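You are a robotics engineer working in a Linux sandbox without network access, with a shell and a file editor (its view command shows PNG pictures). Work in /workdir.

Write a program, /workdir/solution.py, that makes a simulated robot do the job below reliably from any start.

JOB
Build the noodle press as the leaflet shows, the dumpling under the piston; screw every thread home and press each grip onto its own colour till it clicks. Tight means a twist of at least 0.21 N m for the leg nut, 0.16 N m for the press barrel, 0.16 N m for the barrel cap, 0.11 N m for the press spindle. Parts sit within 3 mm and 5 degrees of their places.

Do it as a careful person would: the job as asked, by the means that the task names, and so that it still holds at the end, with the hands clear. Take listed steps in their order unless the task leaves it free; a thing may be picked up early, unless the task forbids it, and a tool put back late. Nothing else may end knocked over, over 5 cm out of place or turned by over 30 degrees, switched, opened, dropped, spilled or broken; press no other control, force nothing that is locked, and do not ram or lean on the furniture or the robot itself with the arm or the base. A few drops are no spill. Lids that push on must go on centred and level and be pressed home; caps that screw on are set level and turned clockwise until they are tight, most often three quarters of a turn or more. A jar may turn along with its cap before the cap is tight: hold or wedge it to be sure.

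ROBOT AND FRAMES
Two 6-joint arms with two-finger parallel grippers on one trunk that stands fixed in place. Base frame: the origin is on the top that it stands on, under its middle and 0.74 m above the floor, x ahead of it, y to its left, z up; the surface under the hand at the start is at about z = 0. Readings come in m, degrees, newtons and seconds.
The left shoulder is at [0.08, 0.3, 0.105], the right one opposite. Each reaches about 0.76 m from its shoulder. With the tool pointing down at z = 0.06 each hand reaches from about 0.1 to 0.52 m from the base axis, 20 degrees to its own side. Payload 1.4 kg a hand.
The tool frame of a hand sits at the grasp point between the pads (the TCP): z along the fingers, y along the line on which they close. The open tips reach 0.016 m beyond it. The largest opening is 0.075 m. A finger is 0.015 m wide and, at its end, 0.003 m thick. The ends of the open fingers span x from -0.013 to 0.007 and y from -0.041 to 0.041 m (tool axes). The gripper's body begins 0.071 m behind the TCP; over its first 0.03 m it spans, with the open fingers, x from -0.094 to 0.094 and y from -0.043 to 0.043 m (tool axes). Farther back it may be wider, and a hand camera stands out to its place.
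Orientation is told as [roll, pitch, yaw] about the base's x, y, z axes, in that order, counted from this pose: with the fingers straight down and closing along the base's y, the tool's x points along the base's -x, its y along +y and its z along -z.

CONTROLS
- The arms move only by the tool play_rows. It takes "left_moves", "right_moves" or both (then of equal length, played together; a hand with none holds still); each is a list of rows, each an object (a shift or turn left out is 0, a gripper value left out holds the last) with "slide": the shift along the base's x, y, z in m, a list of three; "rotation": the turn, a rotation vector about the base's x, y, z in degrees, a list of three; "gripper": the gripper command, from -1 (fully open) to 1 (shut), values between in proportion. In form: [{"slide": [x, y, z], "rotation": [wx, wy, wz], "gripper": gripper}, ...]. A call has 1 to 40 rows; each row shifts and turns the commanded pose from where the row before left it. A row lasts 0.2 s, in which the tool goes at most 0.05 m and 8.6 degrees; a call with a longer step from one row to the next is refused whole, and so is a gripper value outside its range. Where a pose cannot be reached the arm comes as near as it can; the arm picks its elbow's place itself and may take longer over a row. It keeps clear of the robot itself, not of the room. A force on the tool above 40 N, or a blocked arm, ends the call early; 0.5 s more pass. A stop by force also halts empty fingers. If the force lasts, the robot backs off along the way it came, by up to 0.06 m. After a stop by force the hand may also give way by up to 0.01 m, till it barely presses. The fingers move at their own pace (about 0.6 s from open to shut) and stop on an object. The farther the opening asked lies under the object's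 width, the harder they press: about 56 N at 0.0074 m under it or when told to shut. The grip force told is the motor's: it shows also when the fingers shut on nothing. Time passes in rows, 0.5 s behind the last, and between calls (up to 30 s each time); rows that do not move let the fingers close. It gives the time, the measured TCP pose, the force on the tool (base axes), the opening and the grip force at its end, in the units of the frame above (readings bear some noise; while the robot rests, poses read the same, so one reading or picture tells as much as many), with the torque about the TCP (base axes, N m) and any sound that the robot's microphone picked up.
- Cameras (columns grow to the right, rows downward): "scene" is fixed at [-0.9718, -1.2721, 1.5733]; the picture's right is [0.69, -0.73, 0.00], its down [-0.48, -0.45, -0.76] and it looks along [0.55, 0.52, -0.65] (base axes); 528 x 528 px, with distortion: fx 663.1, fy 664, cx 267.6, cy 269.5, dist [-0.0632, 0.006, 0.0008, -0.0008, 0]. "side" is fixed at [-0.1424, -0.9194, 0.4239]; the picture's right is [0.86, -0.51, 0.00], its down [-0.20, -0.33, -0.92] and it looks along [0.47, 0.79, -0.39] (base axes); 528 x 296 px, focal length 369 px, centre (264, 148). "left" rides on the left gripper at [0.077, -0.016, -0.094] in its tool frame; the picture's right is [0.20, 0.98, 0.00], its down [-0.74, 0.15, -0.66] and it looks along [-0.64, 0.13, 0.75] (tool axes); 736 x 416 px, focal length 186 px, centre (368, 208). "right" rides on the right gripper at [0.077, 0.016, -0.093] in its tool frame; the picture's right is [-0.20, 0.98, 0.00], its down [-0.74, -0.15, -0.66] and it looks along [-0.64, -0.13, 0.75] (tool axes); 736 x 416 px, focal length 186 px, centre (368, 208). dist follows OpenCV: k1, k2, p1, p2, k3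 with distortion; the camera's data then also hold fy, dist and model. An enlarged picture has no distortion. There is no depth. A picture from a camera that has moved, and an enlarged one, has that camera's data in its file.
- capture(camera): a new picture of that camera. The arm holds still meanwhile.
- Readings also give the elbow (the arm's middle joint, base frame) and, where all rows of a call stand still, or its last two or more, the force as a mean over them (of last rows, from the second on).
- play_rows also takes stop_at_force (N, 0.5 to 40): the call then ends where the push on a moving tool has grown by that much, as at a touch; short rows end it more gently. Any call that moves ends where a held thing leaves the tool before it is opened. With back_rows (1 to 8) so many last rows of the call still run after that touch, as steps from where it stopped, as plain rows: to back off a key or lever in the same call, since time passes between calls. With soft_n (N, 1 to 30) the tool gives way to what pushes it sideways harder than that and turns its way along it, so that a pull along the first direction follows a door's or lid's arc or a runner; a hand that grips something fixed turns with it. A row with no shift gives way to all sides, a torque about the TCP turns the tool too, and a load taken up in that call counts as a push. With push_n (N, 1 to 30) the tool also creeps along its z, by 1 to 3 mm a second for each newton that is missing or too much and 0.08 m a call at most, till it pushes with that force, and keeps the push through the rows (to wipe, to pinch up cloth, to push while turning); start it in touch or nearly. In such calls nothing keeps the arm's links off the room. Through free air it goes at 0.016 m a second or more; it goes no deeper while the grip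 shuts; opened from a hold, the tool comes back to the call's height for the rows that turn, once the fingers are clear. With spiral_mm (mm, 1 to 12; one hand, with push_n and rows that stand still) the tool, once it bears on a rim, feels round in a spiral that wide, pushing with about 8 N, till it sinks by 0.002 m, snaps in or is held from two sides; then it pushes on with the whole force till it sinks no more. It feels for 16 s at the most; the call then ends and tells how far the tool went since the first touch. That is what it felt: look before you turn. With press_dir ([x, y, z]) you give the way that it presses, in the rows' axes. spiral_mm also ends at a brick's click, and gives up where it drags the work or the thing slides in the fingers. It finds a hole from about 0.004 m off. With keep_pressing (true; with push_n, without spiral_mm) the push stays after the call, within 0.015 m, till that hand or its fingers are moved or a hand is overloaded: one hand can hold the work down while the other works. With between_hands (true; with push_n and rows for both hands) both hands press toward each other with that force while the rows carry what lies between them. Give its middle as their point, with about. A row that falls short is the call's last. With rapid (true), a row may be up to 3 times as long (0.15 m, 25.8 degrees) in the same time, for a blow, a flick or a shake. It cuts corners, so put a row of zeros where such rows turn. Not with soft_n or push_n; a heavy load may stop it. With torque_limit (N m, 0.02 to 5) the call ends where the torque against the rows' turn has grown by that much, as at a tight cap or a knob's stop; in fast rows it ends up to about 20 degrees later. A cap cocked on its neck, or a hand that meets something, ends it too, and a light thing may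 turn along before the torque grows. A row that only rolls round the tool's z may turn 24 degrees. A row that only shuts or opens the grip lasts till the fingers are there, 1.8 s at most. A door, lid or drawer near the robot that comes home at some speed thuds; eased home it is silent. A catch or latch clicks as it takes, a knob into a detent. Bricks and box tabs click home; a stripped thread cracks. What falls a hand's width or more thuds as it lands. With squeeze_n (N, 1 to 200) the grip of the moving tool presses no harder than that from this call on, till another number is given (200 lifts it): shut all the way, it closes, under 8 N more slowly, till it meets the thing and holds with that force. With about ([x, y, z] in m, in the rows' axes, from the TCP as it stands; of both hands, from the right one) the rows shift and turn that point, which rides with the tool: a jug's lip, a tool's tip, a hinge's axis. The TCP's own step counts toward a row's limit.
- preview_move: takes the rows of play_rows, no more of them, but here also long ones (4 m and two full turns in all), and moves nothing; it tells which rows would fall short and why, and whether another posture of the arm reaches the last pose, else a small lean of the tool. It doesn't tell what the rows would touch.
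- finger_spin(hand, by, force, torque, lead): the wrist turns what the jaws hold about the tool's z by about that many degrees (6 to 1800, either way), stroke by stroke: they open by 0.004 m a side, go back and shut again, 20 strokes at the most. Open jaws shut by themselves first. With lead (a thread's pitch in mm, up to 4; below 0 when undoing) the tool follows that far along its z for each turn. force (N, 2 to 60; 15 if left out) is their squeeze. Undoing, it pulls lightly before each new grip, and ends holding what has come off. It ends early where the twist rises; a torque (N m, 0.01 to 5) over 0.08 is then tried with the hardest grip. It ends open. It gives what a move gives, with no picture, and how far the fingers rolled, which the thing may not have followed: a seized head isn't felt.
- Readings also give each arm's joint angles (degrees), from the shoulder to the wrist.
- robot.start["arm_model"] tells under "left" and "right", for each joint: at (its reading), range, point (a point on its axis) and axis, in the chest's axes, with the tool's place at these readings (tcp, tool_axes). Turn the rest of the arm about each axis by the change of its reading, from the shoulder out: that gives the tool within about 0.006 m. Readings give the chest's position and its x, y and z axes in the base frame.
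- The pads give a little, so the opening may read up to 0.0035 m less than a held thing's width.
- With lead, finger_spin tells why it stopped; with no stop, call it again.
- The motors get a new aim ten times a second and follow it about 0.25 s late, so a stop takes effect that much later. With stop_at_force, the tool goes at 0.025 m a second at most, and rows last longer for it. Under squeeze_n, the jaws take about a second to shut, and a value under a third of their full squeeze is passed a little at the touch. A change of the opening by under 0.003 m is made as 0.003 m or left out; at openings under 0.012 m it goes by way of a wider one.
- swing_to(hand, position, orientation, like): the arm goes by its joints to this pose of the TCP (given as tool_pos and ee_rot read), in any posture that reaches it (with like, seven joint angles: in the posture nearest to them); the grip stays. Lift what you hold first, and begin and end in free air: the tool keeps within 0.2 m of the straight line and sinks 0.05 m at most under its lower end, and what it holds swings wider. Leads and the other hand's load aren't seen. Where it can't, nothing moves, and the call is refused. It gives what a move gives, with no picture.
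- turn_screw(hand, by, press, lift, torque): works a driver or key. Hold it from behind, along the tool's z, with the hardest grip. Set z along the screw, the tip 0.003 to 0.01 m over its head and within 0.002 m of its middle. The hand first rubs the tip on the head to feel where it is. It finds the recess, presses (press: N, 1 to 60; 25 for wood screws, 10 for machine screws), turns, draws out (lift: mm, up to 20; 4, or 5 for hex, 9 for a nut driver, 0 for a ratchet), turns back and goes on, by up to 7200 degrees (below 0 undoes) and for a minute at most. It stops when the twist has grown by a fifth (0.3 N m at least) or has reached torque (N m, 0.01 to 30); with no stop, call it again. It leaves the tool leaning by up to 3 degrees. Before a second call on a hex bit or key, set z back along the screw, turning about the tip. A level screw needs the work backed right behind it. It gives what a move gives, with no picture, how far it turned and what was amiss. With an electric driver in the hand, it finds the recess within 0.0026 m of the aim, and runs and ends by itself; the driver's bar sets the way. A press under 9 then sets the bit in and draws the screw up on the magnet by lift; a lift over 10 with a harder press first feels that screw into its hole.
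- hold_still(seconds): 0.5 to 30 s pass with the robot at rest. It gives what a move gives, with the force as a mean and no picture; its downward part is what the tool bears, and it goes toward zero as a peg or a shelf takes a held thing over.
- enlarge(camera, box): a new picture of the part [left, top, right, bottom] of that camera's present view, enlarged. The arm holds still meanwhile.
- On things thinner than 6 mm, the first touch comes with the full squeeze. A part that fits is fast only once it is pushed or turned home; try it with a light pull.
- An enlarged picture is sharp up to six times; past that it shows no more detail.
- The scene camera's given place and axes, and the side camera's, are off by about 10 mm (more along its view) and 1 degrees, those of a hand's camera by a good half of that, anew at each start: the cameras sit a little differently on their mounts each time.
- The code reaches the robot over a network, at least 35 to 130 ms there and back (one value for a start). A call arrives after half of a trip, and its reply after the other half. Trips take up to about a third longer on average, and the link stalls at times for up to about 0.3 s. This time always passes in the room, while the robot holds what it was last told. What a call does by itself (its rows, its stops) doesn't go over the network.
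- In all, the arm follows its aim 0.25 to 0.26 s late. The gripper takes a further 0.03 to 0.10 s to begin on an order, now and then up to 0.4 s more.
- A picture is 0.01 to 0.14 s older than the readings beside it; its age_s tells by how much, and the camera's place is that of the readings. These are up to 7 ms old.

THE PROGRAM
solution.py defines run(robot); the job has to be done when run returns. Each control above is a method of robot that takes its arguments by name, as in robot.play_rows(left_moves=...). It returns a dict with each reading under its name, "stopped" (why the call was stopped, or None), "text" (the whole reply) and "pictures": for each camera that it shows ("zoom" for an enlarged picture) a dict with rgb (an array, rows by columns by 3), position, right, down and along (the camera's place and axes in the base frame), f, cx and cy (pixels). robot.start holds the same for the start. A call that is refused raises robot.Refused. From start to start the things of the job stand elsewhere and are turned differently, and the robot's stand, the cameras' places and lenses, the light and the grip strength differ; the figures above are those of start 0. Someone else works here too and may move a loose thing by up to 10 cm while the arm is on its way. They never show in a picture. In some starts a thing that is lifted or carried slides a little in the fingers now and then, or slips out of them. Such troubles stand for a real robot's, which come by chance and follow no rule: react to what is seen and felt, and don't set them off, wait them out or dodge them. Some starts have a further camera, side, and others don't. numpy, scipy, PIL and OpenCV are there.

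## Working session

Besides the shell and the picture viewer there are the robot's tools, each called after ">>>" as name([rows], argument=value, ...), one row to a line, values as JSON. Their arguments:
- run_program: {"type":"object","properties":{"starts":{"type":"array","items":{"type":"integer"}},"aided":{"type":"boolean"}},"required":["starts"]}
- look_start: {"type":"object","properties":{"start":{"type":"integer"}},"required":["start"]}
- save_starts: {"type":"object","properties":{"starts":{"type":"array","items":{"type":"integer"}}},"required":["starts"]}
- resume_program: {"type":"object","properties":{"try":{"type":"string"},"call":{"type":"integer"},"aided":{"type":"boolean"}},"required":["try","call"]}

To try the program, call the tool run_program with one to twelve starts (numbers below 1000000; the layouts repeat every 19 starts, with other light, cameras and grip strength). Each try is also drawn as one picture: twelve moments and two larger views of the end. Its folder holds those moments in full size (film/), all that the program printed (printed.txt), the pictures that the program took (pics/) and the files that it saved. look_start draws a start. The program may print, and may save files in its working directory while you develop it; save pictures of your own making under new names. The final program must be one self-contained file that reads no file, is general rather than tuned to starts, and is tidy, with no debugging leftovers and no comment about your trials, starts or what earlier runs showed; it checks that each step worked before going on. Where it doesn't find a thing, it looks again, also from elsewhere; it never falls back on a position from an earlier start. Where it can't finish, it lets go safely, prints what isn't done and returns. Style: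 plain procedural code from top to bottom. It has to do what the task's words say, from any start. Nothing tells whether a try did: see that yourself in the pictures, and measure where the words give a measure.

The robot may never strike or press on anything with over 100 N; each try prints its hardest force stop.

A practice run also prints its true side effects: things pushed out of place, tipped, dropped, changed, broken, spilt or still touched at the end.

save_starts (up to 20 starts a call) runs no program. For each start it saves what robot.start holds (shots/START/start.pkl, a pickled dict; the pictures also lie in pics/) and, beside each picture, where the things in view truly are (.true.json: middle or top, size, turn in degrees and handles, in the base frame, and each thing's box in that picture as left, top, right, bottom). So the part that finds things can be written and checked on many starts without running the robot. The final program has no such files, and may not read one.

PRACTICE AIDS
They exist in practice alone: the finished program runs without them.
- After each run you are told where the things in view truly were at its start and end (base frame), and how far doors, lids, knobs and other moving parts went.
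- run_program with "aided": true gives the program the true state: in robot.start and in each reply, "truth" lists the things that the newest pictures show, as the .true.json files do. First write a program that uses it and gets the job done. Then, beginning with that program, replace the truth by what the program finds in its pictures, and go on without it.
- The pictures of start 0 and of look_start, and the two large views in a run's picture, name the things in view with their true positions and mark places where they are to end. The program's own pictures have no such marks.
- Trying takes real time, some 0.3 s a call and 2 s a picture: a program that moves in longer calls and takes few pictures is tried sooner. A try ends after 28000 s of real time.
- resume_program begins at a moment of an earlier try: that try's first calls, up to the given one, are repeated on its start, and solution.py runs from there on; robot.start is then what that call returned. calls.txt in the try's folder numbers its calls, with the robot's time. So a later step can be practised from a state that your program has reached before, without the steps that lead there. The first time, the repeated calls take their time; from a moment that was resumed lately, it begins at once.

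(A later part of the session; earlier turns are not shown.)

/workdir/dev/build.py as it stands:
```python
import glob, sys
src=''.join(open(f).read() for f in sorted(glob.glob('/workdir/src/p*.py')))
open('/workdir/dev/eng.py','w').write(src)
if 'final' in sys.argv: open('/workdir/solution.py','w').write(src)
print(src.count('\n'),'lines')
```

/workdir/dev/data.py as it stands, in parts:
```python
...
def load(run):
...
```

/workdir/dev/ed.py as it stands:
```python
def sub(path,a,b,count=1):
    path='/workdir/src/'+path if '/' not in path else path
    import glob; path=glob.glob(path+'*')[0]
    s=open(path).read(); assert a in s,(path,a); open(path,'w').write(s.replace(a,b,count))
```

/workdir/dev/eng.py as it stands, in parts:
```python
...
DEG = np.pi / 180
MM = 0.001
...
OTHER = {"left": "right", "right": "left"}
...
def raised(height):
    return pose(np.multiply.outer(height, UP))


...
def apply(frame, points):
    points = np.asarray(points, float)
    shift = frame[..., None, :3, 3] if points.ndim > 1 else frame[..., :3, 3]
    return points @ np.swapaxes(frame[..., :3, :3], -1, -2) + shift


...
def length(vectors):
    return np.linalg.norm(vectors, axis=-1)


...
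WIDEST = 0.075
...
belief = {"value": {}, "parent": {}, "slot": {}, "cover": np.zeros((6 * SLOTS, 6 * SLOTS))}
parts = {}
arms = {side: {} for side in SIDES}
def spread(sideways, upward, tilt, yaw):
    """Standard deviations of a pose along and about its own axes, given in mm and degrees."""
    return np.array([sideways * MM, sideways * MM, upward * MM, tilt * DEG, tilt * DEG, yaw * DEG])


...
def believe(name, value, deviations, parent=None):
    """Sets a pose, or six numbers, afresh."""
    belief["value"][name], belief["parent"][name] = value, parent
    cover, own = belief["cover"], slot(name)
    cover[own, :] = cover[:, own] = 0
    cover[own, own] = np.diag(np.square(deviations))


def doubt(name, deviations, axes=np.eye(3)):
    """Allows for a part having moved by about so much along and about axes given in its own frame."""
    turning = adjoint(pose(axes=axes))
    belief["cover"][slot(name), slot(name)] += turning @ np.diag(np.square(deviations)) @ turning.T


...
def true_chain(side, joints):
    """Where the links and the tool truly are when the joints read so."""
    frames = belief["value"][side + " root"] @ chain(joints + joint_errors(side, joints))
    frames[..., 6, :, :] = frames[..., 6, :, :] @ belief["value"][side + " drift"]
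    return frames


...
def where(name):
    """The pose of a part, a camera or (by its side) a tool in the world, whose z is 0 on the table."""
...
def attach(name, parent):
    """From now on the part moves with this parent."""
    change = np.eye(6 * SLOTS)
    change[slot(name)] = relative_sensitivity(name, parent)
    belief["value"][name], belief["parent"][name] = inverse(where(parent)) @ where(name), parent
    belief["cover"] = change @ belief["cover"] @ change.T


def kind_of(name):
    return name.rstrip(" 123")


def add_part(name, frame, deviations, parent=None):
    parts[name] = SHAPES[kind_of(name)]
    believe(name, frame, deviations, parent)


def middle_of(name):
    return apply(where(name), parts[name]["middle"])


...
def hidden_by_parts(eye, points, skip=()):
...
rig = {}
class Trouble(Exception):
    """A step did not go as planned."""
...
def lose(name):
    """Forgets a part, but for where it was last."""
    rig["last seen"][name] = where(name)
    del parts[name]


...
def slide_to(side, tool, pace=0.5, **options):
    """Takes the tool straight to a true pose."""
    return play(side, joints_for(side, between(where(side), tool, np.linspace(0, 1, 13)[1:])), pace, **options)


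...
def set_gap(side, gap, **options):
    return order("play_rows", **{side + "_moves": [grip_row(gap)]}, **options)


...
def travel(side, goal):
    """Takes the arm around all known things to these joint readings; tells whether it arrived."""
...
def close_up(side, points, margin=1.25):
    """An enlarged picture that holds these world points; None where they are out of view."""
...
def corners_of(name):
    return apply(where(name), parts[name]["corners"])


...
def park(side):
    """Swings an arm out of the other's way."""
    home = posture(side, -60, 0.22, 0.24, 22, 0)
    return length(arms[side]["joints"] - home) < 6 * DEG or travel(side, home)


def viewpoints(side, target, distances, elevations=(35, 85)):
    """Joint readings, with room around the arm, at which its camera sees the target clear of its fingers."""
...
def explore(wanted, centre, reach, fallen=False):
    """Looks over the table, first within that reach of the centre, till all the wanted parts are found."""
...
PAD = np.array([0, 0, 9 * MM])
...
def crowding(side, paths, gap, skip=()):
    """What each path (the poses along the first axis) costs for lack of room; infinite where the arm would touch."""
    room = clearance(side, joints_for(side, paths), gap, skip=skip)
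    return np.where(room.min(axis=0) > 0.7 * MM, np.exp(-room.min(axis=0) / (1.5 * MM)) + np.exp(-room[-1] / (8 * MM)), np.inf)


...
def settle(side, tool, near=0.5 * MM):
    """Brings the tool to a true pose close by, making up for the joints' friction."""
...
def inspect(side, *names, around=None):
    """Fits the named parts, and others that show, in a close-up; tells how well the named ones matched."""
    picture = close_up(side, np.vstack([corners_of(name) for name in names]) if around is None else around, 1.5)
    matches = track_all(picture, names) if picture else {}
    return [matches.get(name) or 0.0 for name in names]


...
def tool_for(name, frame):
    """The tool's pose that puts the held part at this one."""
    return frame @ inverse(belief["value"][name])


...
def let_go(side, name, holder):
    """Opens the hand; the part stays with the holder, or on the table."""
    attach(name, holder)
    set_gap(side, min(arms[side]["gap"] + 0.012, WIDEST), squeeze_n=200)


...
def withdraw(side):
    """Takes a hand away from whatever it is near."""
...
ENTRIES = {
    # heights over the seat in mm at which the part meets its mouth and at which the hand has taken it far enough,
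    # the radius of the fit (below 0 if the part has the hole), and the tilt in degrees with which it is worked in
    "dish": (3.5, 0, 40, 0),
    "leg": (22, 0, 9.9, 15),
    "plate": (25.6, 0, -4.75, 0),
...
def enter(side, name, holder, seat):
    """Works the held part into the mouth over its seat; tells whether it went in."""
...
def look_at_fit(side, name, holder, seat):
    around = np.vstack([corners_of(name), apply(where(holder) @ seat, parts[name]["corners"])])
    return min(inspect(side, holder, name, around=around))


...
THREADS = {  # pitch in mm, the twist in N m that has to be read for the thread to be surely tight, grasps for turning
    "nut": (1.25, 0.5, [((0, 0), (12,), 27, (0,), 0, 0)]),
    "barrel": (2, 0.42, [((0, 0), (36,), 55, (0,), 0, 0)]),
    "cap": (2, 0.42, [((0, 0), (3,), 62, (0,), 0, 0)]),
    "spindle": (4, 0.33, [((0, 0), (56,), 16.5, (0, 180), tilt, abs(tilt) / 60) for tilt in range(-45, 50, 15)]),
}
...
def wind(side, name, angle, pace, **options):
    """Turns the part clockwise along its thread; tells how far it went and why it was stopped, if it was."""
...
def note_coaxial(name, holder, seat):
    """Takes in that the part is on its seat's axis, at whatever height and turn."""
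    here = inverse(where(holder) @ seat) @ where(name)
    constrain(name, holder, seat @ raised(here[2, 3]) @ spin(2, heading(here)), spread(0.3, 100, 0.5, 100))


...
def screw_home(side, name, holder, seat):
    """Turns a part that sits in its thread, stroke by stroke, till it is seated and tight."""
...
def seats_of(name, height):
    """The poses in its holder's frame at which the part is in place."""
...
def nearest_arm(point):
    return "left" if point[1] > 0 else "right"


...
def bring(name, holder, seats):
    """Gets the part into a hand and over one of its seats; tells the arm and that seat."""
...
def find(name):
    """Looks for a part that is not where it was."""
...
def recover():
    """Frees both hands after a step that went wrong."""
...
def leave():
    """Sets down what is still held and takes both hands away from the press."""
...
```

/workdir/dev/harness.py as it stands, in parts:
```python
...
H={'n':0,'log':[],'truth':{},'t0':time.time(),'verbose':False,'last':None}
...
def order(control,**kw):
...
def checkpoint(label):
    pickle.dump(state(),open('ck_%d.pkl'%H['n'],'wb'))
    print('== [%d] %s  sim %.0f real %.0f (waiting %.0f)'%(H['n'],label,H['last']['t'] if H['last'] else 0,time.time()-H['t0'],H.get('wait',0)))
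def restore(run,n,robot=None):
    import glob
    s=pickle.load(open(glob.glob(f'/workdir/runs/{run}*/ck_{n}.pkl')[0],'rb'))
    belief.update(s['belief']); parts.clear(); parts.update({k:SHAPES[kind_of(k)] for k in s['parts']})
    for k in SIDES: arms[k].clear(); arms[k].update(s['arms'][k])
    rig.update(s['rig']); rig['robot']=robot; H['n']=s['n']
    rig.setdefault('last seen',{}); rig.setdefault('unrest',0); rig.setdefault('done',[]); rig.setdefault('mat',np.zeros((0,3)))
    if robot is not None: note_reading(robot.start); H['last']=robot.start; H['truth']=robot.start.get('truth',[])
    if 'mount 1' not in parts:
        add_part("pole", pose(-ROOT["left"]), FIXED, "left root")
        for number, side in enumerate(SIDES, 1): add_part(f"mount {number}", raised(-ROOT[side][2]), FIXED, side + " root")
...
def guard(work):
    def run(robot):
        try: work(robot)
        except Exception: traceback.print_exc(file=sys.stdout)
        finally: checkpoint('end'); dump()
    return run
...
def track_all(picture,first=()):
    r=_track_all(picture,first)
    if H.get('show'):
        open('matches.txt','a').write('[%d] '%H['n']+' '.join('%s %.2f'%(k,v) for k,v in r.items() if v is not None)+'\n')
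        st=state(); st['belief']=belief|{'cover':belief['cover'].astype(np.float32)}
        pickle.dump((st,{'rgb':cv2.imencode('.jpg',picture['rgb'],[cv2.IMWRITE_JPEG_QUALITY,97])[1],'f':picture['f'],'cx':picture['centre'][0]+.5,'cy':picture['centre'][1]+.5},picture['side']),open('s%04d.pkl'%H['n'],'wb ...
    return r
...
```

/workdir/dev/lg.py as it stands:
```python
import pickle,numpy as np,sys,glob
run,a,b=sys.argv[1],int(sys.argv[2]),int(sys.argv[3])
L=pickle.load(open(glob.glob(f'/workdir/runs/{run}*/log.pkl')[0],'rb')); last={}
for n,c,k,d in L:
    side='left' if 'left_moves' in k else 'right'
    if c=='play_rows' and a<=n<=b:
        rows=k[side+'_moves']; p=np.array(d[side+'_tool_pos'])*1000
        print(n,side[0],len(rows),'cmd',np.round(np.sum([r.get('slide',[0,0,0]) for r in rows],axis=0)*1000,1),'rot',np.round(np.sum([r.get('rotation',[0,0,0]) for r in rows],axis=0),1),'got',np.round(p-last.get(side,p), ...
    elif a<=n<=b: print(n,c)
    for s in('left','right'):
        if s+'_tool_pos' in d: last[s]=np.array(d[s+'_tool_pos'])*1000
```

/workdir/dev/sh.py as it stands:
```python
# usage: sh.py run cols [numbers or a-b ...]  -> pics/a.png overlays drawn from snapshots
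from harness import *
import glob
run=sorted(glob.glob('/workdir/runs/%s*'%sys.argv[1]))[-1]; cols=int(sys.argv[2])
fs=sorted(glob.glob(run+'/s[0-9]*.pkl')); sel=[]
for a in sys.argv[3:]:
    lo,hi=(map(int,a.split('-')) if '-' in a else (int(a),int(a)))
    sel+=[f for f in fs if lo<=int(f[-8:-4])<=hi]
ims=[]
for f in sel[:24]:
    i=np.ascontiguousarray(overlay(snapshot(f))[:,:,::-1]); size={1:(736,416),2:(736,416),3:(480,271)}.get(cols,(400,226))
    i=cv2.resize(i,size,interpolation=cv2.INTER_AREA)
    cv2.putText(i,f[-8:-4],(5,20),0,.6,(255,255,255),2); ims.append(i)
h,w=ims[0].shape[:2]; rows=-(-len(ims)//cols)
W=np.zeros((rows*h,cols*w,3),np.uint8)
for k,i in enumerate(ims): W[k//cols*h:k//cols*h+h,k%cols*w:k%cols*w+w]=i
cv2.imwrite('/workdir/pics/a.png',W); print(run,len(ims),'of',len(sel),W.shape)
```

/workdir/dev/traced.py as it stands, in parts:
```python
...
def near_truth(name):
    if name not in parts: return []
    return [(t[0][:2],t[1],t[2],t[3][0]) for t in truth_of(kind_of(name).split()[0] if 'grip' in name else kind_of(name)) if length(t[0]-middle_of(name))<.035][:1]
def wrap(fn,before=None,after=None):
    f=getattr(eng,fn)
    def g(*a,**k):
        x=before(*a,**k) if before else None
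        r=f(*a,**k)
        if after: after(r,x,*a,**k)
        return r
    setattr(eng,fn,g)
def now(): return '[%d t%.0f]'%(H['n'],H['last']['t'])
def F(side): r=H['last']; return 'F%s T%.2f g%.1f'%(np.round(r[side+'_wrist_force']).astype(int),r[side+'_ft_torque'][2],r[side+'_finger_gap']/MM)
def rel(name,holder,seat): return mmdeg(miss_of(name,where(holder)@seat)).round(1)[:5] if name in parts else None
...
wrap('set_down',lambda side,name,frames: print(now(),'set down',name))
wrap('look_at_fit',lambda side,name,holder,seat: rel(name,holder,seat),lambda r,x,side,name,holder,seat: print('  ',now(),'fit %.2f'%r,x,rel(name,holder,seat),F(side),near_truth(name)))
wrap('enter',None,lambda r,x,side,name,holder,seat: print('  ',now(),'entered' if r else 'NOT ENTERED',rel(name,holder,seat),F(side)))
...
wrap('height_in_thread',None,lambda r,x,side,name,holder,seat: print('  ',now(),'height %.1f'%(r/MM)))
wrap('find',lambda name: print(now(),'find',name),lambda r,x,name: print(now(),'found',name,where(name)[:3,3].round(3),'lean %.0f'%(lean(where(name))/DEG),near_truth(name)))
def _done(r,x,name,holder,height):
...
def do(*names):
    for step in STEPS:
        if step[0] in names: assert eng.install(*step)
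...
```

```bash
cd /workdir && awk '/DONE nut 2/,/DONE nut 3/' runs/049_start1/trace.txt | cut -c1-170 | head -34; python - <<'E'
import pickle,glob,numpy as np
for f in sorted(glob.glob('/workdir/runs/0[1-4]*start0/log.pkl')):
    try: L=pickle.load(open(f,'rb'))
    except Exception: continue
    prev=None
    for n,c,k,d in L:
        if 'left the tool' in (d.get('stopped') or ''):
            side='left' if 'left_moves' in k else 'right'
            print(f.split('/')[3],n,d['t'],d['stopped'][:40],'from',np.round(prev[side+'_tool_pos'],3),'at',np.round(d[side+'_tool_pos'],3),'rows',len(k[side+'_moves']),'gap',prev[side+'_finger_gap'])
        if 'left_tool_pos' in d: prev=d
E
```

```text
[438 t582] DONE nut 2 [([0.409, 0.227], -61.0, 0, 0.094)]
== [438] nut 2  sim 582 real 560 (waiting 522)
[438 t582] take nut 3 left cost 2.50 placing 0.63 tilt 30 [ 0.395 -0.144  0.   ]
   [459 t606] fit 0.75 [-7.2  5.6 25.6  1.7  1.9] [-8.   4.8 24.8  0.9  0.1] F[1 0 1] T0.00 g25.1 [([0.279, 0.293], 126.0, 1, 0.118)]
   [465 t614] entered [ 2.8 -1.6 12.2 -0.7 -0.1] F[ 0  0 -1] T-0.05 g25.1
   [467 t616] lowered [ 2.6 -0.4  0.2 -0.7 -0.5] F[-1  0 10] T-0.02 g25.1 [([0.289, 0.297], 127.0, 1, 0.101)]
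nut 3: it does not sit in its place
[472 t621] take nut 3 left cost 0.91 placing 0.44 tilt 15 [0.279 0.293 0.101]
   [493 t638] fit 0.85 [ 0.4  4.5 28.7  1.4  0.5] [ 0.6  4.4 28.5  1.9  0.4] F[1 0 1] T-0.06 g26.6 [([0.283, 0.297], 155.0, 3, 0.123)]
   [499 t646] entered [ 1.2 -4.5 12.3 -1.   0.5] F[ 1  0 -1] T-0.05 g26.6
   [501 t648] lowered [ 0.8 -1.9 -0.6 -0.5  0.3] F[2 1 2] T0.01 g26.6 [([0.289, 0.296], 156.0, 1, 0.101)]
nut 3: it does not sit in its thread
[507 t652] take nut 3 left cost 1.65 placing 0.63 tilt 23 [0.279 0.292 0.101]
   [528 t670] fit 0.83 [-1.9  5.5 28.9  1.5  0.7] [-0.3  4.5 28.8  1.5  0.4] F[0 1 1] T-0.08 g26.8 [([0.286, 0.294], -162.0, 2, 0.122)]
   [536 t679] fit 0.72 [-0.9 -0.2 22.7 -0.2  0.2] [ 0.5  0.8 21.8  0.1  0.2] F[ 0  0 -2] T-0.02 g26.6 [([0.288, 0.296], -162.0, 1, 0.116)]
   [544 t688] fit 0.80 [ 0.3  0.1 22.4 -0.4  0.2] [ 0.8  0.5 22.  -0.3  0.2] F[-1  0 -3] T-0.04 g26.6 [([0.288, 0.296], -162.0, 1, 0.116)]
   [552 t696] fit 0.84 [-0.7 -1.  22.7 -0.1  0.4] [-0.2 -1.3 21.8  0.   0.3] F[-2  1 -2] T-0.02 g26.6 [([0.289, 0.296], -161.0, 1, 0.116)]
   [558 t703] entered [ 0.2 -0.9 11.   0.4  0.4] F[0 0 2] T-0.04 g26.6
   [560 t706] lowered [-0.2 -1.3 -0.2  0.2  0.4] F[-1  0 11] T0.00 g26.6 [([0.289, 0.296], -161.0, 0, 0.101)]
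   [562 t708] height 6.7
   [567 t718] wind 248/250 tilt 8 z100.7 F[ 2 -1 -1] T0.07 g25.6 [([0.289, 0.296], -55.0, 0, 0.101)]
   [572 t729] wind 248/250 tilt 7 z99.9 F[ 1 -1  0] T0.06 g25.6 [([0.289, 0.296], 77.0, 0, 0.1)]
   [573 t729] height 6.1
   [578 t741] wind 248/250 tilt 7 z99.0 F[2 0 0] T0.07 g27.2 [([0.289, 0.296], -163.0, 0, 0.099)]
   [583 t752] wind 243/245 tilt 7 z98.2 F[1 0 1] T0.04 g27.1 [([0.29, 0.295], -38.0, 1, 0.098)]
   [584 t752] height 4.5
   [589 t764] wind 248/250 tilt 7 z97.6 F[2 1 1] T0.04 g25.6 [([0.289, 0.296], 77.0, 0, 0.097)]
   [592 t774] wind 246/250 tilt 7 z96.7 F[ 0 -2  3] T0.07 g25.6 [([0.29, 0.296], -145.0, 0, 0.096)]
   [593 t774] height 2.6
   [595 t784] wind 244/250 tilt 7 z95.6 F[-2 -3  6] T0.04 g25.4 [([0.291, 0.297], -14.0, 1, 0.095)]
   [597 t795] wind 245/250 tilt 7 z94.7 F[-1 -3  2] T0.04 g25.6 [([0.29, 0.296], 121.0, 1, 0.095)]
   [598 t795] height 0.7
   [600 t804] wind 245/250 tilt 7 z93.7 F[-1 -1  4] T0.07 g25.7 [([0.289, 0.297], -102.0, 1, 0.094)]
   [602] stopped in row 7 (left hand): the torque grew by the amount asked; the commanded pose is now the measured one
012_start0 127 164.2 stopped in row 5 (right hand): the held  from [ 0.375 -0.289  0.066] at [ 0.376 -0.29   0.104] rows 5 gap 0.0134
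025_start0 407 556.2 stopped in row 3 (right hand): the held  from [ 0.244 -0.181  0.111] at [ 0.248 -0.182  0.111] rows 5 gap 0.0109
043_start0 716 983.8 stopped in row 6 (right hand): the held  from [ 0.277 -0.111  0.142] at [ 0.286 -0.102  0.138] rows 9 gap 0.0694
```

```bash
cd /workdir && python - <<'E'
import pickle,glob,numpy as np,os
for d0 in sorted(glob.glob('/workdir/runs/0[1-4]*start0')):
    for f in ('printed.txt','trace.txt'):
        if os.path.exists(d0+'/'+f):
            L=open(d0+'/'+f).read().split('\n')
            for i,l in enumerate(L):
                if 'slipped' in l and 'raise' not in l or 'left the tool' in l:
                    print(d0[-10:-7],l[:110],'<<',[x[:100] for x in L[max(0,i-3):i] if 'take' in x or 'fit' in x][-1:])
E
python dev/lg.py 025 398 408 | cut -c1-220;  python dev/lg.py 043 708 717 | cut -c1-220
```

```text
012    [127] stopped: stopped in row 5 (right hand): the held thing left the tool; the commanded pose is now the m << []
025    [407] stopped in row 3 (right hand): the held thing left the tool; the commanded pose is now the measured o << []
043    [716] stopped in row 6 (right hand): the held thing left the tool; the commanded pose is now the measured o << []
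045 [688] Trouble it slipped out of the hand << []
045 eng.Trouble: it slipped out of the hand << []
398 r 5 cmd [-0.2  0.2 -0. ] rot [-0.3 -0.1 -6. ] got [ 0.4  0.7 -0.2] F [-3.8, -1.8, -1.1] gap 0.0253  {} 
399 r 6 cmd [-0.7 -0.5  0.1] rot [-0.1  0.2 -6. ] got [0.3 0.1 0. ] F [-1.7, 0.1, -1.6] gap 0.0252  {} 
400 r 6 cmd [-1.  -0.5  0.1] rot [-0.4 -0.  -6. ] got [ 0.6 -0.1  0.2] F [1.5, 2.0, -0.1] gap 0.0255  {} 
401 r 6 cmd [-1.6 -0.4 -0.1] rot [-0.3  0.2 -6. ] got [ 0.2  0.3 -0.1] F [-0.2, -0.6, 0.1] gap 0.0262  {} 
402 r 6 cmd [-1.8 -0.6 -0.1] rot [-0.3  0.4 -6. ] got [ 0.9  0.2 -0.1] F [2.4, 0.9, 1.9] gap 0.0265  {} 
403 r 6 cmd [-2.8 -0.8 -0. ] rot [-0.5  0.7 -6. ] got [ 1.9  0.5 -0.6] F [4.4, 1.3, 6.3] gap 0.0245  {} 
404 r 6 cmd [-4.7 -1.2  0.5] rot [-0.2  1.1 -6. ] got [ 1.1 -0.7 -0.5] F [5.5, 0.7, 5.8] gap 0.0235  {} 
405 r 6 cmd [-5.8 -0.4  1. ] rot [-0.6  1.3 -6. ] got [ 0.2 -0.1  0.2] F [7.7, 1.7, 6.3] gap 0.023  {} 
406 r 5 cmd [-6.  -0.3  0.7] rot [-0.5  1.3 -6. ] got [ 5.  -1.1 -1.4] F [9.1, -4.0, 7.4] gap 0.0109  {} 
407 r 5 cmd [-11.    0.8   2. ] rot [-0.1  2.9 -6. ] got [ 3.6 -0.3 -0.4] F [1.1, -1.5, 2.3] gap 0.0 stopped in row 3 (right hand): the held thing left the tool; the commanded pose is now the measured one {} 
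708 enlarge
709 r 14 cmd [ 16.7  56.5 -30.9] rot [-26.7   9.   28. ] got [ 15.8  58.1 -29.9] F [-2.2, -1.4, -1.1] gap 0.0689  {} 
710 r 2 cmd [ 0.3 -1.3 -1.3] rot [-1.1 -0.8  0.2] got [-0.6 -1.  -1.3] F [2.5, 0.8, 0.7] gap 0.0689  {'rapid': True} 
711 r 9 cmd [-1.8  5.6 -0.2] rot [ -16.1  -14.6 -133.2] got [-2.6  4.6 -0.4] F [-1.7, -3.8, -0.8] gap 0.0541  {'rapid': True, 'squeeze_n': np.float64(9.818181818181818), 'torque_limit': 0.13} 
712 r 10 cmd [ 3.5 -5.3 -0.4] rot [ 17.5  14.6 137.7] got [-2.3 -3.7  0.5] F [-5.7, 0.2, -1.5] gap 0.0692  {'rapid': True} 
713 r 3 cmd [ 6.2 -2.2 -0.9] rot [-0.6 -2.5  3.7] got [ 2.1 -4.6 -0.2] F [-4.8, -1.5, -0.6] gap 0.0692  {} 
714 r 1 cmd [ 4.   2.5 -0.7] rot [ 0.  -1.  -0.9] got [ 0.3 -0.2 -0.2] F [-6.5, -1.2, -0.3] gap 0.0694  {} 
715 r 1 cmd [ 3.3  3.2 -0.5] rot [ 0.6 -0.7 -1. ] got [ 0.  -0.3 -0.2] F [-3.6, -1.5, 2.7] gap 0.0694  {} 
716 r 9 cmd [-0.5 13.8 -1.4] rot [ -16.   -14.8 -133.3] got [ 8.5  9.3 -4.3] F [0.3, -2.6, -0.3] gap 0.0522 stopped in row 6 (right hand): the held thing left the tool; the commanded pose is now the measured one {'rapid'
717 r 1 cmd [0 0 0] rot [0 0 0] got [ 0.1 -0.1  0. ] F [-0.6, -0.6, 0.5] gap 0.0692  {} 
```

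```bash
cd /workdir && PYTHONPATH=dev python - <<'E'
from ed import sub
sub('p7','''"dumpling": [((0, 0), (21, 25), 42, (0,), 0, 0)],
    "piston": [((0, 0), (23,), 16, (0,), 0, 0)],''','''"dumpling": [((0, 0), (31,), 42, (0,), 0, 0)],
    "piston": [((0, 0), (25, 27), 16, (0,), 0, 0)],''')
sub('p7','''def lift_of(name):''','''def release_gap(name, width):
    """The barrel leaves the fingers little room to open."""
    return min(width + (4.5 if name in ("dumpling", "piston") else 11) * MM, WIDEST)


def lift_of(name):''')
sub('p7','''            place_cost = (place_costs[number, ways] + crowding(side, places[:, number, ways], gap, [name])).min()
''','''            cramped = crowding(side, places[:, number, ways], release_gap(name, widths[number]), [name])
            place_cost = (place_costs[number, ways] + cramped).min()
''')
sub('p7','''def grip_part(side, name, plan):
    set_gap(side, 0, squeeze_n=4.5 if name == "dumpling" else 200)
    if abs(arms[side]["gap"] - plan["width"] + (6 if name == "dumpling" else 1.5) * MM) > 4 * MM:
''','''def look_from_elsewhere(side, name):
    """Takes the camera to a fresh view of the part, and tells how well it matches there."""
    park(OTHER[side])
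    points = apply(where(name), np.vstack(parts[name]["edges"])[::3, :3])
    steep = (68, 90) if belief["parent"][name] == "barrel" and name != "cap" else (25, 85)
    choices = np.vstack([viewpoints(side, middle_of(name), (0.11, 0.22), steep) for _ in range(2)])
    choices = choices[np.argsort(length(choices - arms[side]["joints"]))[:50]]
    eyes = (true_chain(side, choices)[:, 6] @ belief["value"][side + " camera"])[:, :3, 3]
    shown = np.array([np.mean(~hidden_by_parts(eye, points)) for eye in eyes])
    for index in np.argsort(-shown / (1 + 0.15 * length(choices - arms[side]["joints"])))[:3]:
        if travel(side, choices[index]):
            return inspect(side, belief["parent"][name] or name, name, around=corners_of(name))[1]
    return 0.0


def confirm(side, name):
    """Makes sure that a part which the hand has let go of shows where it is believed to be."""
    if inspect(side, belief["parent"][name] or name, name, around=corners_of(name))[1] > SEEN:
        return
    withdraw(side)
    for slack in (1, 3):
        doubt(name, slack * spread(1, 1, 1.5, 2))
        if look_from_elsewhere(side, name) > SEEN:
            return
    lose(name)
    raise Trouble("it is not where it was put")


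def grip_part(side, name, plan):
    """Shuts the hand on the part; the dumpling is squashed only so far that it keeps no dent."""
    soft = name == "dumpling"
    set_gap(side, plan["width"] - 5.5 * MM if soft else 0, squeeze_n=200)
    if arms[side]["grip"] < 1 if soft else abs(arms[side]["gap"] - plan["width"] + 1.5 * MM) > 4 * MM:
''')
sub('p7','''    """Fits the named parts, and others that show, in a close-up; tells how well the named ones matched."""
    picture = close_up(side, np.vstack([corners_of(name) for name in names]) if around is None else around, 1.5)
    matches = track_all(picture, names) if picture else {}''','''    """Fits the named parts, and others that show, in a close-up; tells how well the named ones matched."""
    picture = close_up(side, np.vstack([corners_of(name) for name in names]) if around is None else around, 1.5)
    matches = track_all(picture, dict.fromkeys(names)) if picture else {}''')
sub('p7','''    attach(name, side)
    arms[side]["held width"] = arms[side]["gap"]
''','''    rig["taken from"][name] = belief["parent"][name], belief["value"][name]
    attach(name, side)
    arms[side]["held width"] = plan["width"]
''')
sub('p7','''    doubt(name, spread(0.3, 0.3, 0.7, 0.7))
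    inspect(side, name)
''','''    doubt(name, spread(0.3, 0.3, 0.7, 0.7))
    check_held(side, name, inspect(side, name)[0])
''')
sub('p7','''def approach(name, plan):''','''def check_held(side, name, match):
    """Makes sure that the part shows in the hand, if need be where it has slid or swung to."""
    for _ in range(2):
        if match > SEEN - 0.1:
            return
        doubt(name, np.array([8 * MM, 1 * MM, 8 * MM, 2 * DEG, 20 * DEG, 2 * DEG]), belief["value"][name][:3, :3].T)
        match = inspect(side, name)[0]
    if match < SEEN and arms[side]["grip"] < 1:
        lose(name)
    if match < SEEN:
        raise Trouble("it does not show in the hand")


def approach(name, plan):''')
sub('p7','''    set_gap(side, min(arms[side]["gap"] + 0.012, WIDEST), squeeze_n=200)


def draw_back''','''    set_gap(side, release_gap(name, arms[side]["held width"]), squeeze_n=200)


def draw_back''')
sub('p7','''    for _ in range(10):
        above = (where(name) - frame)[2, 3]
        step = min(above + 1.2 * MM, 6 * MM)
        slide_to(side, raised(-step) @ where(side), 0.1, rest=0)
        if above < 4 * MM or above - (where(name) - frame)[2, 3] < 0.3 * step:
            return''','''    for _ in range(12):
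        above = (where(name) - frame)[2, 3]
        step = min(above + 1.2 * MM, 4.5 * MM)
        slide_to(side, raised(-step) @ where(side), 0.1, rest=0)
        if above < 3.3 * MM or above - (where(name) - frame)[2, 3] < 0.3 * step:
            return''')
sub('p7','''    doubt(name, spread(2.5, 0.3, 0.3, 3), frame[:3, :3].T)
    inspect(side, name)''','''    doubt(name, spread(2.5, 0.3, 0.3, 3), frame[:3, :3].T)
    confirm(side, name)''')
sub('p7','''OPENING = 14 * MM
''','''OPENING = 14 * MM
SEEN = 0.45
''')
sub('p8','''"dumpling": (75, 66, 21, 0),
    "piston": (39, 23, 24, 7),''','''"dumpling": (75, 54, 21, 0),
    "piston": (39, 2, 24, 7),''')
sub('p8','''"spindle": (26, 10, 6, 12),''','''"spindle": (26, 23, 6, 0),''')
sub('p8','''    return min(inspect(side, holder, name, around=around))''','''    check_held(side, name, inspect(side, holder, name, around=around)[1])''')
sub('p9','''    inspect(side, holder, name, around=corners_of(name))
    miss =''','''    confirm(side, name)
    miss =''')
sub('p9','''    smooth = np.abs(np.diff(joints, axis=0)).max() < 25 * DEG
    if smooth and''','''    smooth = np.abs(np.diff(joints, axis=0)).max() < 25 * DEG
    if smooth and length(apply(here, PAD) - apply(plan["grasp"], PAD)) < 0.03 and''')
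sub('p6','''"misses": {}, "last seen": {}, "mat": np.zeros((0, 3))})''','''"mat": np.zeros((0, 3)),
                "misses": {}, "last seen": {}, "taken from": {}})''')
sub('pa','''    let_go(side, name, holder)
    doubt("base", spread(0.4, 0, 0, 0.2))
    if name in ("dumpling", "piston"):
        believe(name, seat, spread(1, 2, 2, 1), holder)
    else:
        doubt(name, spread(1, 1, 1, 2))
    if kind_of(name) not in THREADS:
        draw_back(side)
        inspect(side, name)
    return side
''','''    if name == "dumpling":
        settle(side, tool_for(name, where(holder) @ seat @ raised(ENTRIES[name][1] * MM)))
    let_go(side, name, holder)
    doubt("base", spread(0.4, 0, 0, 0.2))
    doubt(name, spread(3, 1.5, 2, 2))
    note_coaxial(name, holder, seat)
    if name == "dumpling":
        believe(name, seat, spread(2, 0.5, 0.5, 1), holder)
    if kind_of(name) not in THREADS:
        draw_back(side)
    confirm(side, name)
    return side
''')
sub('pa','''def find(name):
    """Looks for a part that is not where it was."""
    rig["floor"] = 0.1
    found = explore([name], rig["last seen"].get(name, where("base"))[:3, 3] * [1, 1, 0], 0.15, fallen=True)
    rig["floor"] = 0.0
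    if not found:
        raise Trouble("it was not found")
''','''def find(name, holder, seats):
    """Looks for a part that is not where it was: where it may have dropped back or in, then all over the table."""
    last = rig["last seen"].get(name, where("base"))[:3, 3]
    seat = seats[np.argmin(length((where(holder) @ seats)[:, :3, 3] - last))]
    guesses = [(holder, seat @ raised(ENTRIES[kind_of(name)][1] * MM * (kind_of(name) in THREADS)))]
    rig["floor"] = 0.1
    for parent, frame in guesses + [rig["taken from"][name]] if name in rig["taken from"] else ():
        if name not in parts and length(((where(parent) @ frame)[:3, 3] - last)[:2]) < 0.04:
            add_part(name, frame, spread(2, 1, 1.5, 3), parent)
            if look_from_elsewhere(nearest_arm(last), name) < SEEN + 0.15:
                del parts[name]
    if not explore([name], last * [1, 1, 0], 0.15, fallen=True):
        raise Trouble("it was not found")
''')
sub('pa','''            if attempt:
                recover()
            if name not in parts:
                find(name)
            seats, side = seats_of(name, height), nearest_arm(middle_of("base"))
''','''            seats, side = seats_of(name, height), nearest_arm(middle_of("base"))
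            if attempt:
                recover()
            if name not in parts:
                find(name, holder, seats)
            rig["floor"] = 0.0
''')
E
python dev/build.py
python - <<'E'
import re
s=open('/workdir/dev/traced.py').read()
s=s.replace("print('  ',now(),'fit %.2f'%r,x,","print('  ',now(),'fit',x,")
s=s.replace("wrap('find',lambda name: print(now(),'find',name),lambda r,x,name:","wrap('find',lambda name,*a: print(now(),'find',name),lambda r,x,name,*a:")
s+='''
wrap('look_from_elsewhere',None,lambda r,x,side,name: print('  ',now(),'looked from elsewhere',name,'%.2f'%r,near_truth(name)))
'''
open('/workdir/dev/traced.py','w').write(s)
s=open('/workdir/dev/harness.py').read()
s=s.replace("rig.setdefault('last seen',{});","rig.setdefault('last seen',{}); rig.setdefault('taken from',{});")
open('/workdir/dev/harness.py','w').write(s)
E
cat > solution.py <<'E'
import sys; sys.path.insert(0,'/workdir/dev')
from traced import *
import contextlib
def work(robot):
    restore('049',704,robot); H['show']=1
    do('dumpling','piston','cap')
    name,holder='spindle','cap'; seats=seats_of(name,1)
    side,seat=bring(name,holder,seats); checkpoint('hover')
    print(eng.enter(side,name,holder,seat)); checkpoint('entered')
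    def st(l): print(l,now(),rel(name,holder,seat),F(side),near_truth(name))
    for k in range(10):
        z=where(name)[2,3]
        slide_to(side,raised(-.002)@where(side),.1,rest=0); st('down')
        if z-where(name)[2,3]<.0006: break
    eng.look_at_fit(side,name,holder,seat)
    for k in range(4):
        eng.wind(side,name,20*DEG,.5); st('turn')
    eng.look_at_fit(side,name,holder,seat)
    let_go(side,name,holder); order('hold_still',seconds=1); st('free')
    doubt(name, spread(3, 1.5, 2, 2)); note_coaxial(name, holder, seat)
    eng.screw_home(side,name,holder,seat); withdraw(side); rig['done'].append(name); checkpoint('spindle')
    do('red grip','green grip'); leave()
def run(robot):
    with open('trace.txt','w',buffering=1) as f, contextlib.redirect_stdout(f): guard(work)(robot)
E
```

```text
2181 lines
```

>>> resume_program(try="049_start1", call=704, aided=true)

```text
start 1: the program ran to its end; ended at 1120 s after 242 calls; force stops 3, the hardest at 42 N; side effects: none; picture: runs/054_start1/film.png
truly, at the start (base frame, m): press base middle [0.33, 0.227, 0.018], turned -90.0 degrees; noodle dish middle [0.086, 0.532, 0.014], turned 18.0 degrees; press leg middle [0.493, 0.078, 0.054], turned -106.0 degrees; press leg middle [0.48, 0.03, 0.054], turned -106.0 degrees; press leg middle [0.466, -0.018, 0.054], turned -106.0 degrees; press top plate middle [0.398, 0.486, 0.009], turned -20.0 degrees; noodle die middle [0.152, 0.097, 0.008], turned 25.0 degrees; rice dumpling middle [0.482, 0.177, 0.018], turned -75.0 degrees; press piston middle [0.252, -0.169, 0.015], turned -20.0 degrees; leg nut middle [0.405, -0.14, 0.007], turned 93.0 degrees; leg nut middle [0.183, -0.036, 0.007], turned 163.0 degrees; leg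 nut middle [0.302, 0.04, 0.007], turned -86.0 degrees; press barrel middle [0.322, 0.705, 0.039], turned -150.0 degrees; barrel cap middle [0.102, 0.003, 0.014], turned 93.0 degrees; press spindle middle [0.449, -0.076, 0.046], turned -16.0 degrees; red spindle grip middle [0.237, 0.378, 0.011], turned -88.0 degrees
truly, at the end (base frame, m): press base middle [0.33, 0.227, 0.018], turned -90.0 degrees; noodle dish middle [0.33, 0.227, 0.028], turned -92.0 degrees; press leg middle [0.29, 0.157, 0.062], turned -120.0 degrees; press leg middle [0.341, 0.219, 0.036], turned -84.0 degrees; press leg middle [0.289, 0.296, 0.062], turned -60.0 degrees; press top plate middle [0.398, 0.486, 0.009], turned -20.0 degrees; noodle die middle [0.152, 0.097, 0.008], turned 25.0 degrees; rice dumpling middle [0.121, 0.232, 0.018], turned -151.0 degrees; press piston middle [0.264, -0.202, 0.015], turned -26.0 degrees; leg nut middle [0.405, -0.14, 0.007], turned 93.0 degrees; leg nut middle [0.29, 0.157, 0.103], turned 176.0 degrees; leg nut middle [0.305, 0.034, 0.007], turned -107.0 degrees; press barrel middle [0.322, 0.705, 0.039], turned -150.0 degrees; barrel cap middle [0.102, 0.003, 0.014], turned 93.0 degrees; press spindle middle [0.449, -0.077, 0.046], turned -17.0 degrees; red spindle grip middle [0.237, 0.378, 0.011], turned -88.0 degrees
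/workdir/dev/eng.py:705: RuntimeWarning: overflow encountered in square
  scores = 1 / (1 + (edge_distances(picture, pixels, normals, off_colour) / near) ** 2) @ weights
```

```bash
cd /workdir && cut -c1-170 runs/054_start1/trace.txt | grep -v "wind 5/5" | head -120
```

```text
[704 t923] take dumpling left cost 1.44 placing 1.05 tilt 23 [ 0.471  0.173 -0.   ]
   [720] stopped in row 1 (left hand): the held thing left the tool; the commanded pose is now the measured one
   [727 t947] fit [-2.8 -1.6 86.6  0.1 -0.2] [-2.4 -1.6 86.   0.2  0. ] F[1 0 0] T-0.05 g35.2 [([0.33, 0.224], -27.0, 0, 0.183)]
   [733 t953] fit [ 1.3 -4.9 84.3 -1.2 -0.4] [ 1.5 -4.8 84.2 -1.1 -0.4] F[-2  0 -2] T0.01 g35.2 [([0.334, 0.225], -27.0, 1, 0.181)]
   [737 t958] entered [-0.1 -1.  71.2 -0.1  0.1] F[ 2 -1  2] T0.01 g35.2
   [741 t961] lowered [ 0.  -0.6 -0.  -0.   0.1] F[ 2 -1  0] T0.00 g35.2 [([0.33, 0.226], -26.0, 0, 0.151)]
   [745] heard: thud
   [750 t971] looked from elsewhere dumpling 0.15 []
   [752 t974] looked from elsewhere dumpling 0.22 []
dumpling: it is not where it was put
[752 t974] find dumpling
   [754 t976] looked from elsewhere dumpling 0.19 []
[791 t1011] found dumpling [0.031 0.546 0.015] lean 80 []
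[791 t1011] take dumpling left cost 2.01 placing 1.09 tilt 53 [0.031 0.546 0.015]
dumpling: it is no longer where it was
[796 t1017] find dumpling
[810 t1032] found dumpling [-0.113  0.438  0.023] lean 91 []
[818 t1036] take dumpling left cost 3.95 placing 2.02 tilt 37 [-0.113  0.438  0.023]
dumpling: it is no longer where it was
[824 t1043] find dumpling
[851 t1066] found dumpling [0.107 0.228 0.002] lean 0 [([0.121, 0.232], -151.0, 180, 0.0)]
dumpling: no grasp was found
dumpling: no grasp was found
dumpling: no grasp was found
dumpling: no grasp was found
dumpling: no grasp was found
dumpling: no grasp was found
dumpling: no grasp was found
[946 t1070] FAILED dumpling [([0.121, 0.232], -151.0, 180, 0.0)]
== [946] dumpling  sim 1070 real 728 (waiting 137)
Traceback (most recent call last):
  File "/workdir/dev/harness.py", line 57, in run
    try: work(robot)
         ~~~~^^^^^^^
  File "solution.py", line 6, in work
    do('dumpling','piston','cap')
    ~~^^^^^^^^^^^^^^^^^^^^^^^^^^^
  File "/workdir/dev/traced.py", line 29, in do
    if step[0] in names: assert eng.install(*step)
                                ~~~~~~~~~~~^^^^^^^
AssertionError
== [946] end  sim 1070 real 728 (waiting 137)
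```

```bash
cd /workdir; python dev/sh.py 054 3 789-796 808-810 823-824; grep -E "^\[(79[0-6]|82[34])\]" runs/054_start1/matches.txt
```

```text
/workdir/runs/054_start1 5 of 5 (542, 1440, 3)
[790] plate 0.00 base 0.90 barrel 0.04 dish 0.97 leg 2 0.12 nut 3 0.27 red grip 0.92 nut 2 0.00 leaflet 1.00
[795] dumpling 0.00
[796] dumpling 0.00
[824] dumpling 0.16
```

View /workdir/pics/a.png

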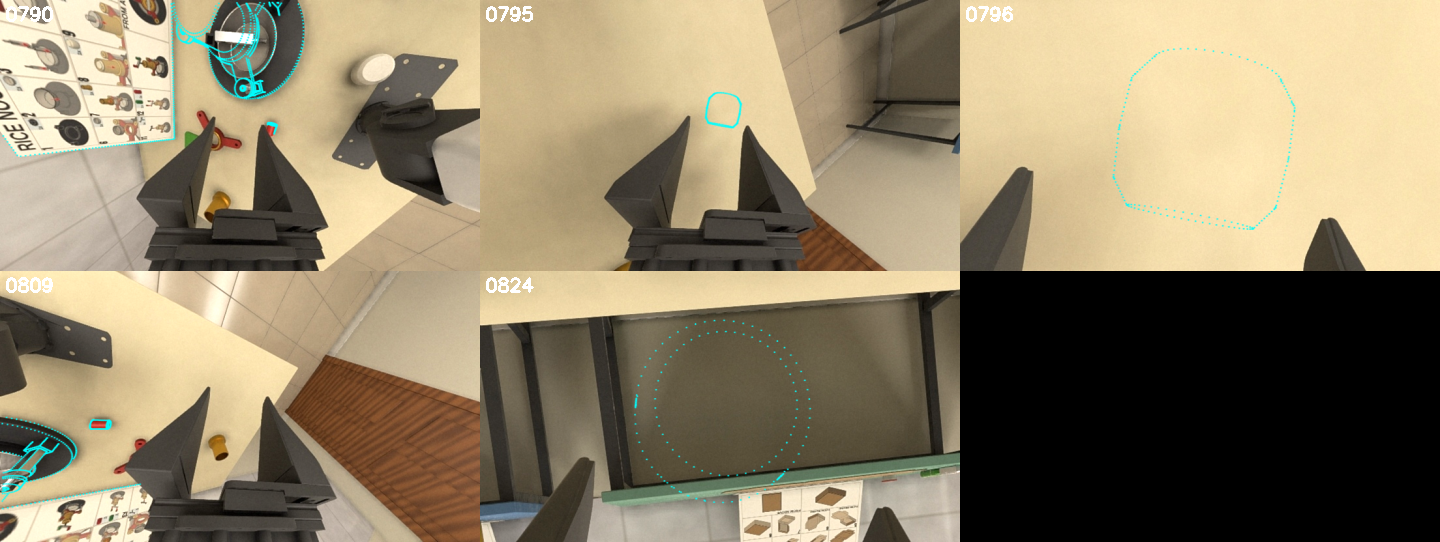

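```bash
cd /workdir && PYTHONPATH=dev python - <<'E'
from ed import sub
sub('p4','''"distances": np.array(distances),''','''"distances": np.minimum(distances, 99),''')
sub('p4','''    return np.maximum(cv2.distanceTransform((~mask).astype(np.uint8), cv2.DIST_L2, 3) - 2, 0)''','''    return np.clip(cv2.distanceTransform((~mask).astype(np.uint8), cv2.DIST_L2, 3) - 2, 0, 99)''')
E
python dev/build.py
sed -i "s/    restore('049',704,robot); H\['show'\]=1/    H['last']=robot.start; H['truth']=robot.start.get('truth',[]); H['show']=1; wake(robot); eng.take_stock(); do('leg 1','leg 2','leg 3','plate','die','barrel')/" solution.py; sed -n 5,7p solution.py
```

```text
2181 lines
    H['last']=robot.start; H['truth']=robot.start.get('truth',[]); H['show']=1; wake(robot); eng.take_stock(); do('leg 1','leg 2','leg 3','plate','die','barrel')
    do('dumpling','piston','cap')
    name,holder='spindle','cap'; seats=seats_of(name,1)
```

>>> run_program(starts=[1], aided=true)

```text
start 1: the program ran to its end; ended at 546 s after 523 calls; force stops 0; side effects: none; picture: runs/055_start1/film.png
truly, at the start (base frame, m): press base middle [0.33, 0.227, 0.018], turned -90.0 degrees; noodle dish middle [0.086, 0.532, 0.014], turned 18.0 degrees; press leg middle [0.493, 0.078, 0.054], turned -106.0 degrees; press leg middle [0.48, 0.03, 0.054], turned -106.0 degrees; press leg middle [0.466, -0.018, 0.054], turned -106.0 degrees; press top plate middle [0.398, 0.486, 0.009], turned -20.0 degrees; noodle die middle [0.152, 0.097, 0.008], turned 25.0 degrees; rice dumpling middle [0.482, 0.177, 0.018], turned -75.0 degrees; press piston middle [0.252, -0.169, 0.015], turned -20.0 degrees; leg nut middle [0.405, -0.14, 0.007], turned 93.0 degrees; leg nut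 middle [0.183, -0.036, 0.007], turned 163.0 degrees; leg nut middle [0.302, 0.04, 0.007], turned -86.0 degrees; press barrel middle [0.322, 0.705, 0.039], turned -150.0 degrees; barrel cap middle [0.102, 0.003, 0.014], turned 93.0 degrees; press spindle middle [0.449, -0.076, 0.046], turned -16.0 degrees; red spindle grip middle [0.237, 0.378, 0.011], turned -88.0 degrees
truly, at the end (base frame, m): press base middle [0.33, 0.227, 0.018], turned -90.0 degrees; noodle dish middle [0.086, 0.532, 0.014], turned 18.0 degrees; press leg middle [0.29, 0.157, 0.062], turned -120.0 degrees; press leg middle [0.354, 0.259, 0.025], turned -144.0 degrees; press leg middle [0.466, -0.018, 0.054], turned -106.0 degrees; press top plate middle [0.398, 0.486, 0.009], turned -20.0 degrees; noodle die middle [0.152, 0.097, 0.008], turned 25.0 degrees; rice dumpling middle [0.482, 0.177, 0.018], turned -75.0 degrees; press piston middle [0.252, -0.169, 0.015], turned -20.0 degrees; leg nut middle [0.405, -0.14, 0.007], turned 93.0 degrees; leg nut middle [0.183, -0.036, 0.007], turned 163.0 degrees; leg nut middle [0.302, 0.04, 0.007], turned -86.0 degrees; press barrel middle [0.322, 0.705, 0.039], turned -150.0 degrees; barrel cap middle [0.102, 0.003, 0.014], turned 93.0 degrees; press spindle middle [0.449, -0.076, 0.046], turned -16.0 degrees; red spindle grip middle [0.237, 0.378, 0.011], turned -88.0 degrees
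```

```bash
cd /workdir && grep -v "^ \|^==" runs/055_start1/trace.txt | cut -c1-120 | head -16; awk '/DONE barrel/,0' runs/055_start1/trace.txt | cut -c1-150 | grep -v "wind 5/5" | head -130
```

```text
[92 t94] take leg 1 left cost 1.15 placing 0.40 tilt 23 [0.481 0.07  0.006]
[126 t132] DONE leg 1 [([0.29, 0.157], -120.0, 0, 0.014)]
[126 t132] take leg 2 left cost 1.28 placing 0.41 tilt 23 [0.465 0.023 0.005]
leg 2: it is not where it was put
[207 t222] find leg 2
leg 2: it was not found
[298 t335] find leg 2
leg 2: it was not found
[396 t448] find leg 2
[457 t516] found leg 2 [-0.038  0.04   0.005] lean 92 []
leg 2: no grasp was found
leg 2: no grasp was found
leg 2: no grasp was found
leg 2: no grasp was found
leg 2: no grasp was found
leg 2: no grasp was found
```

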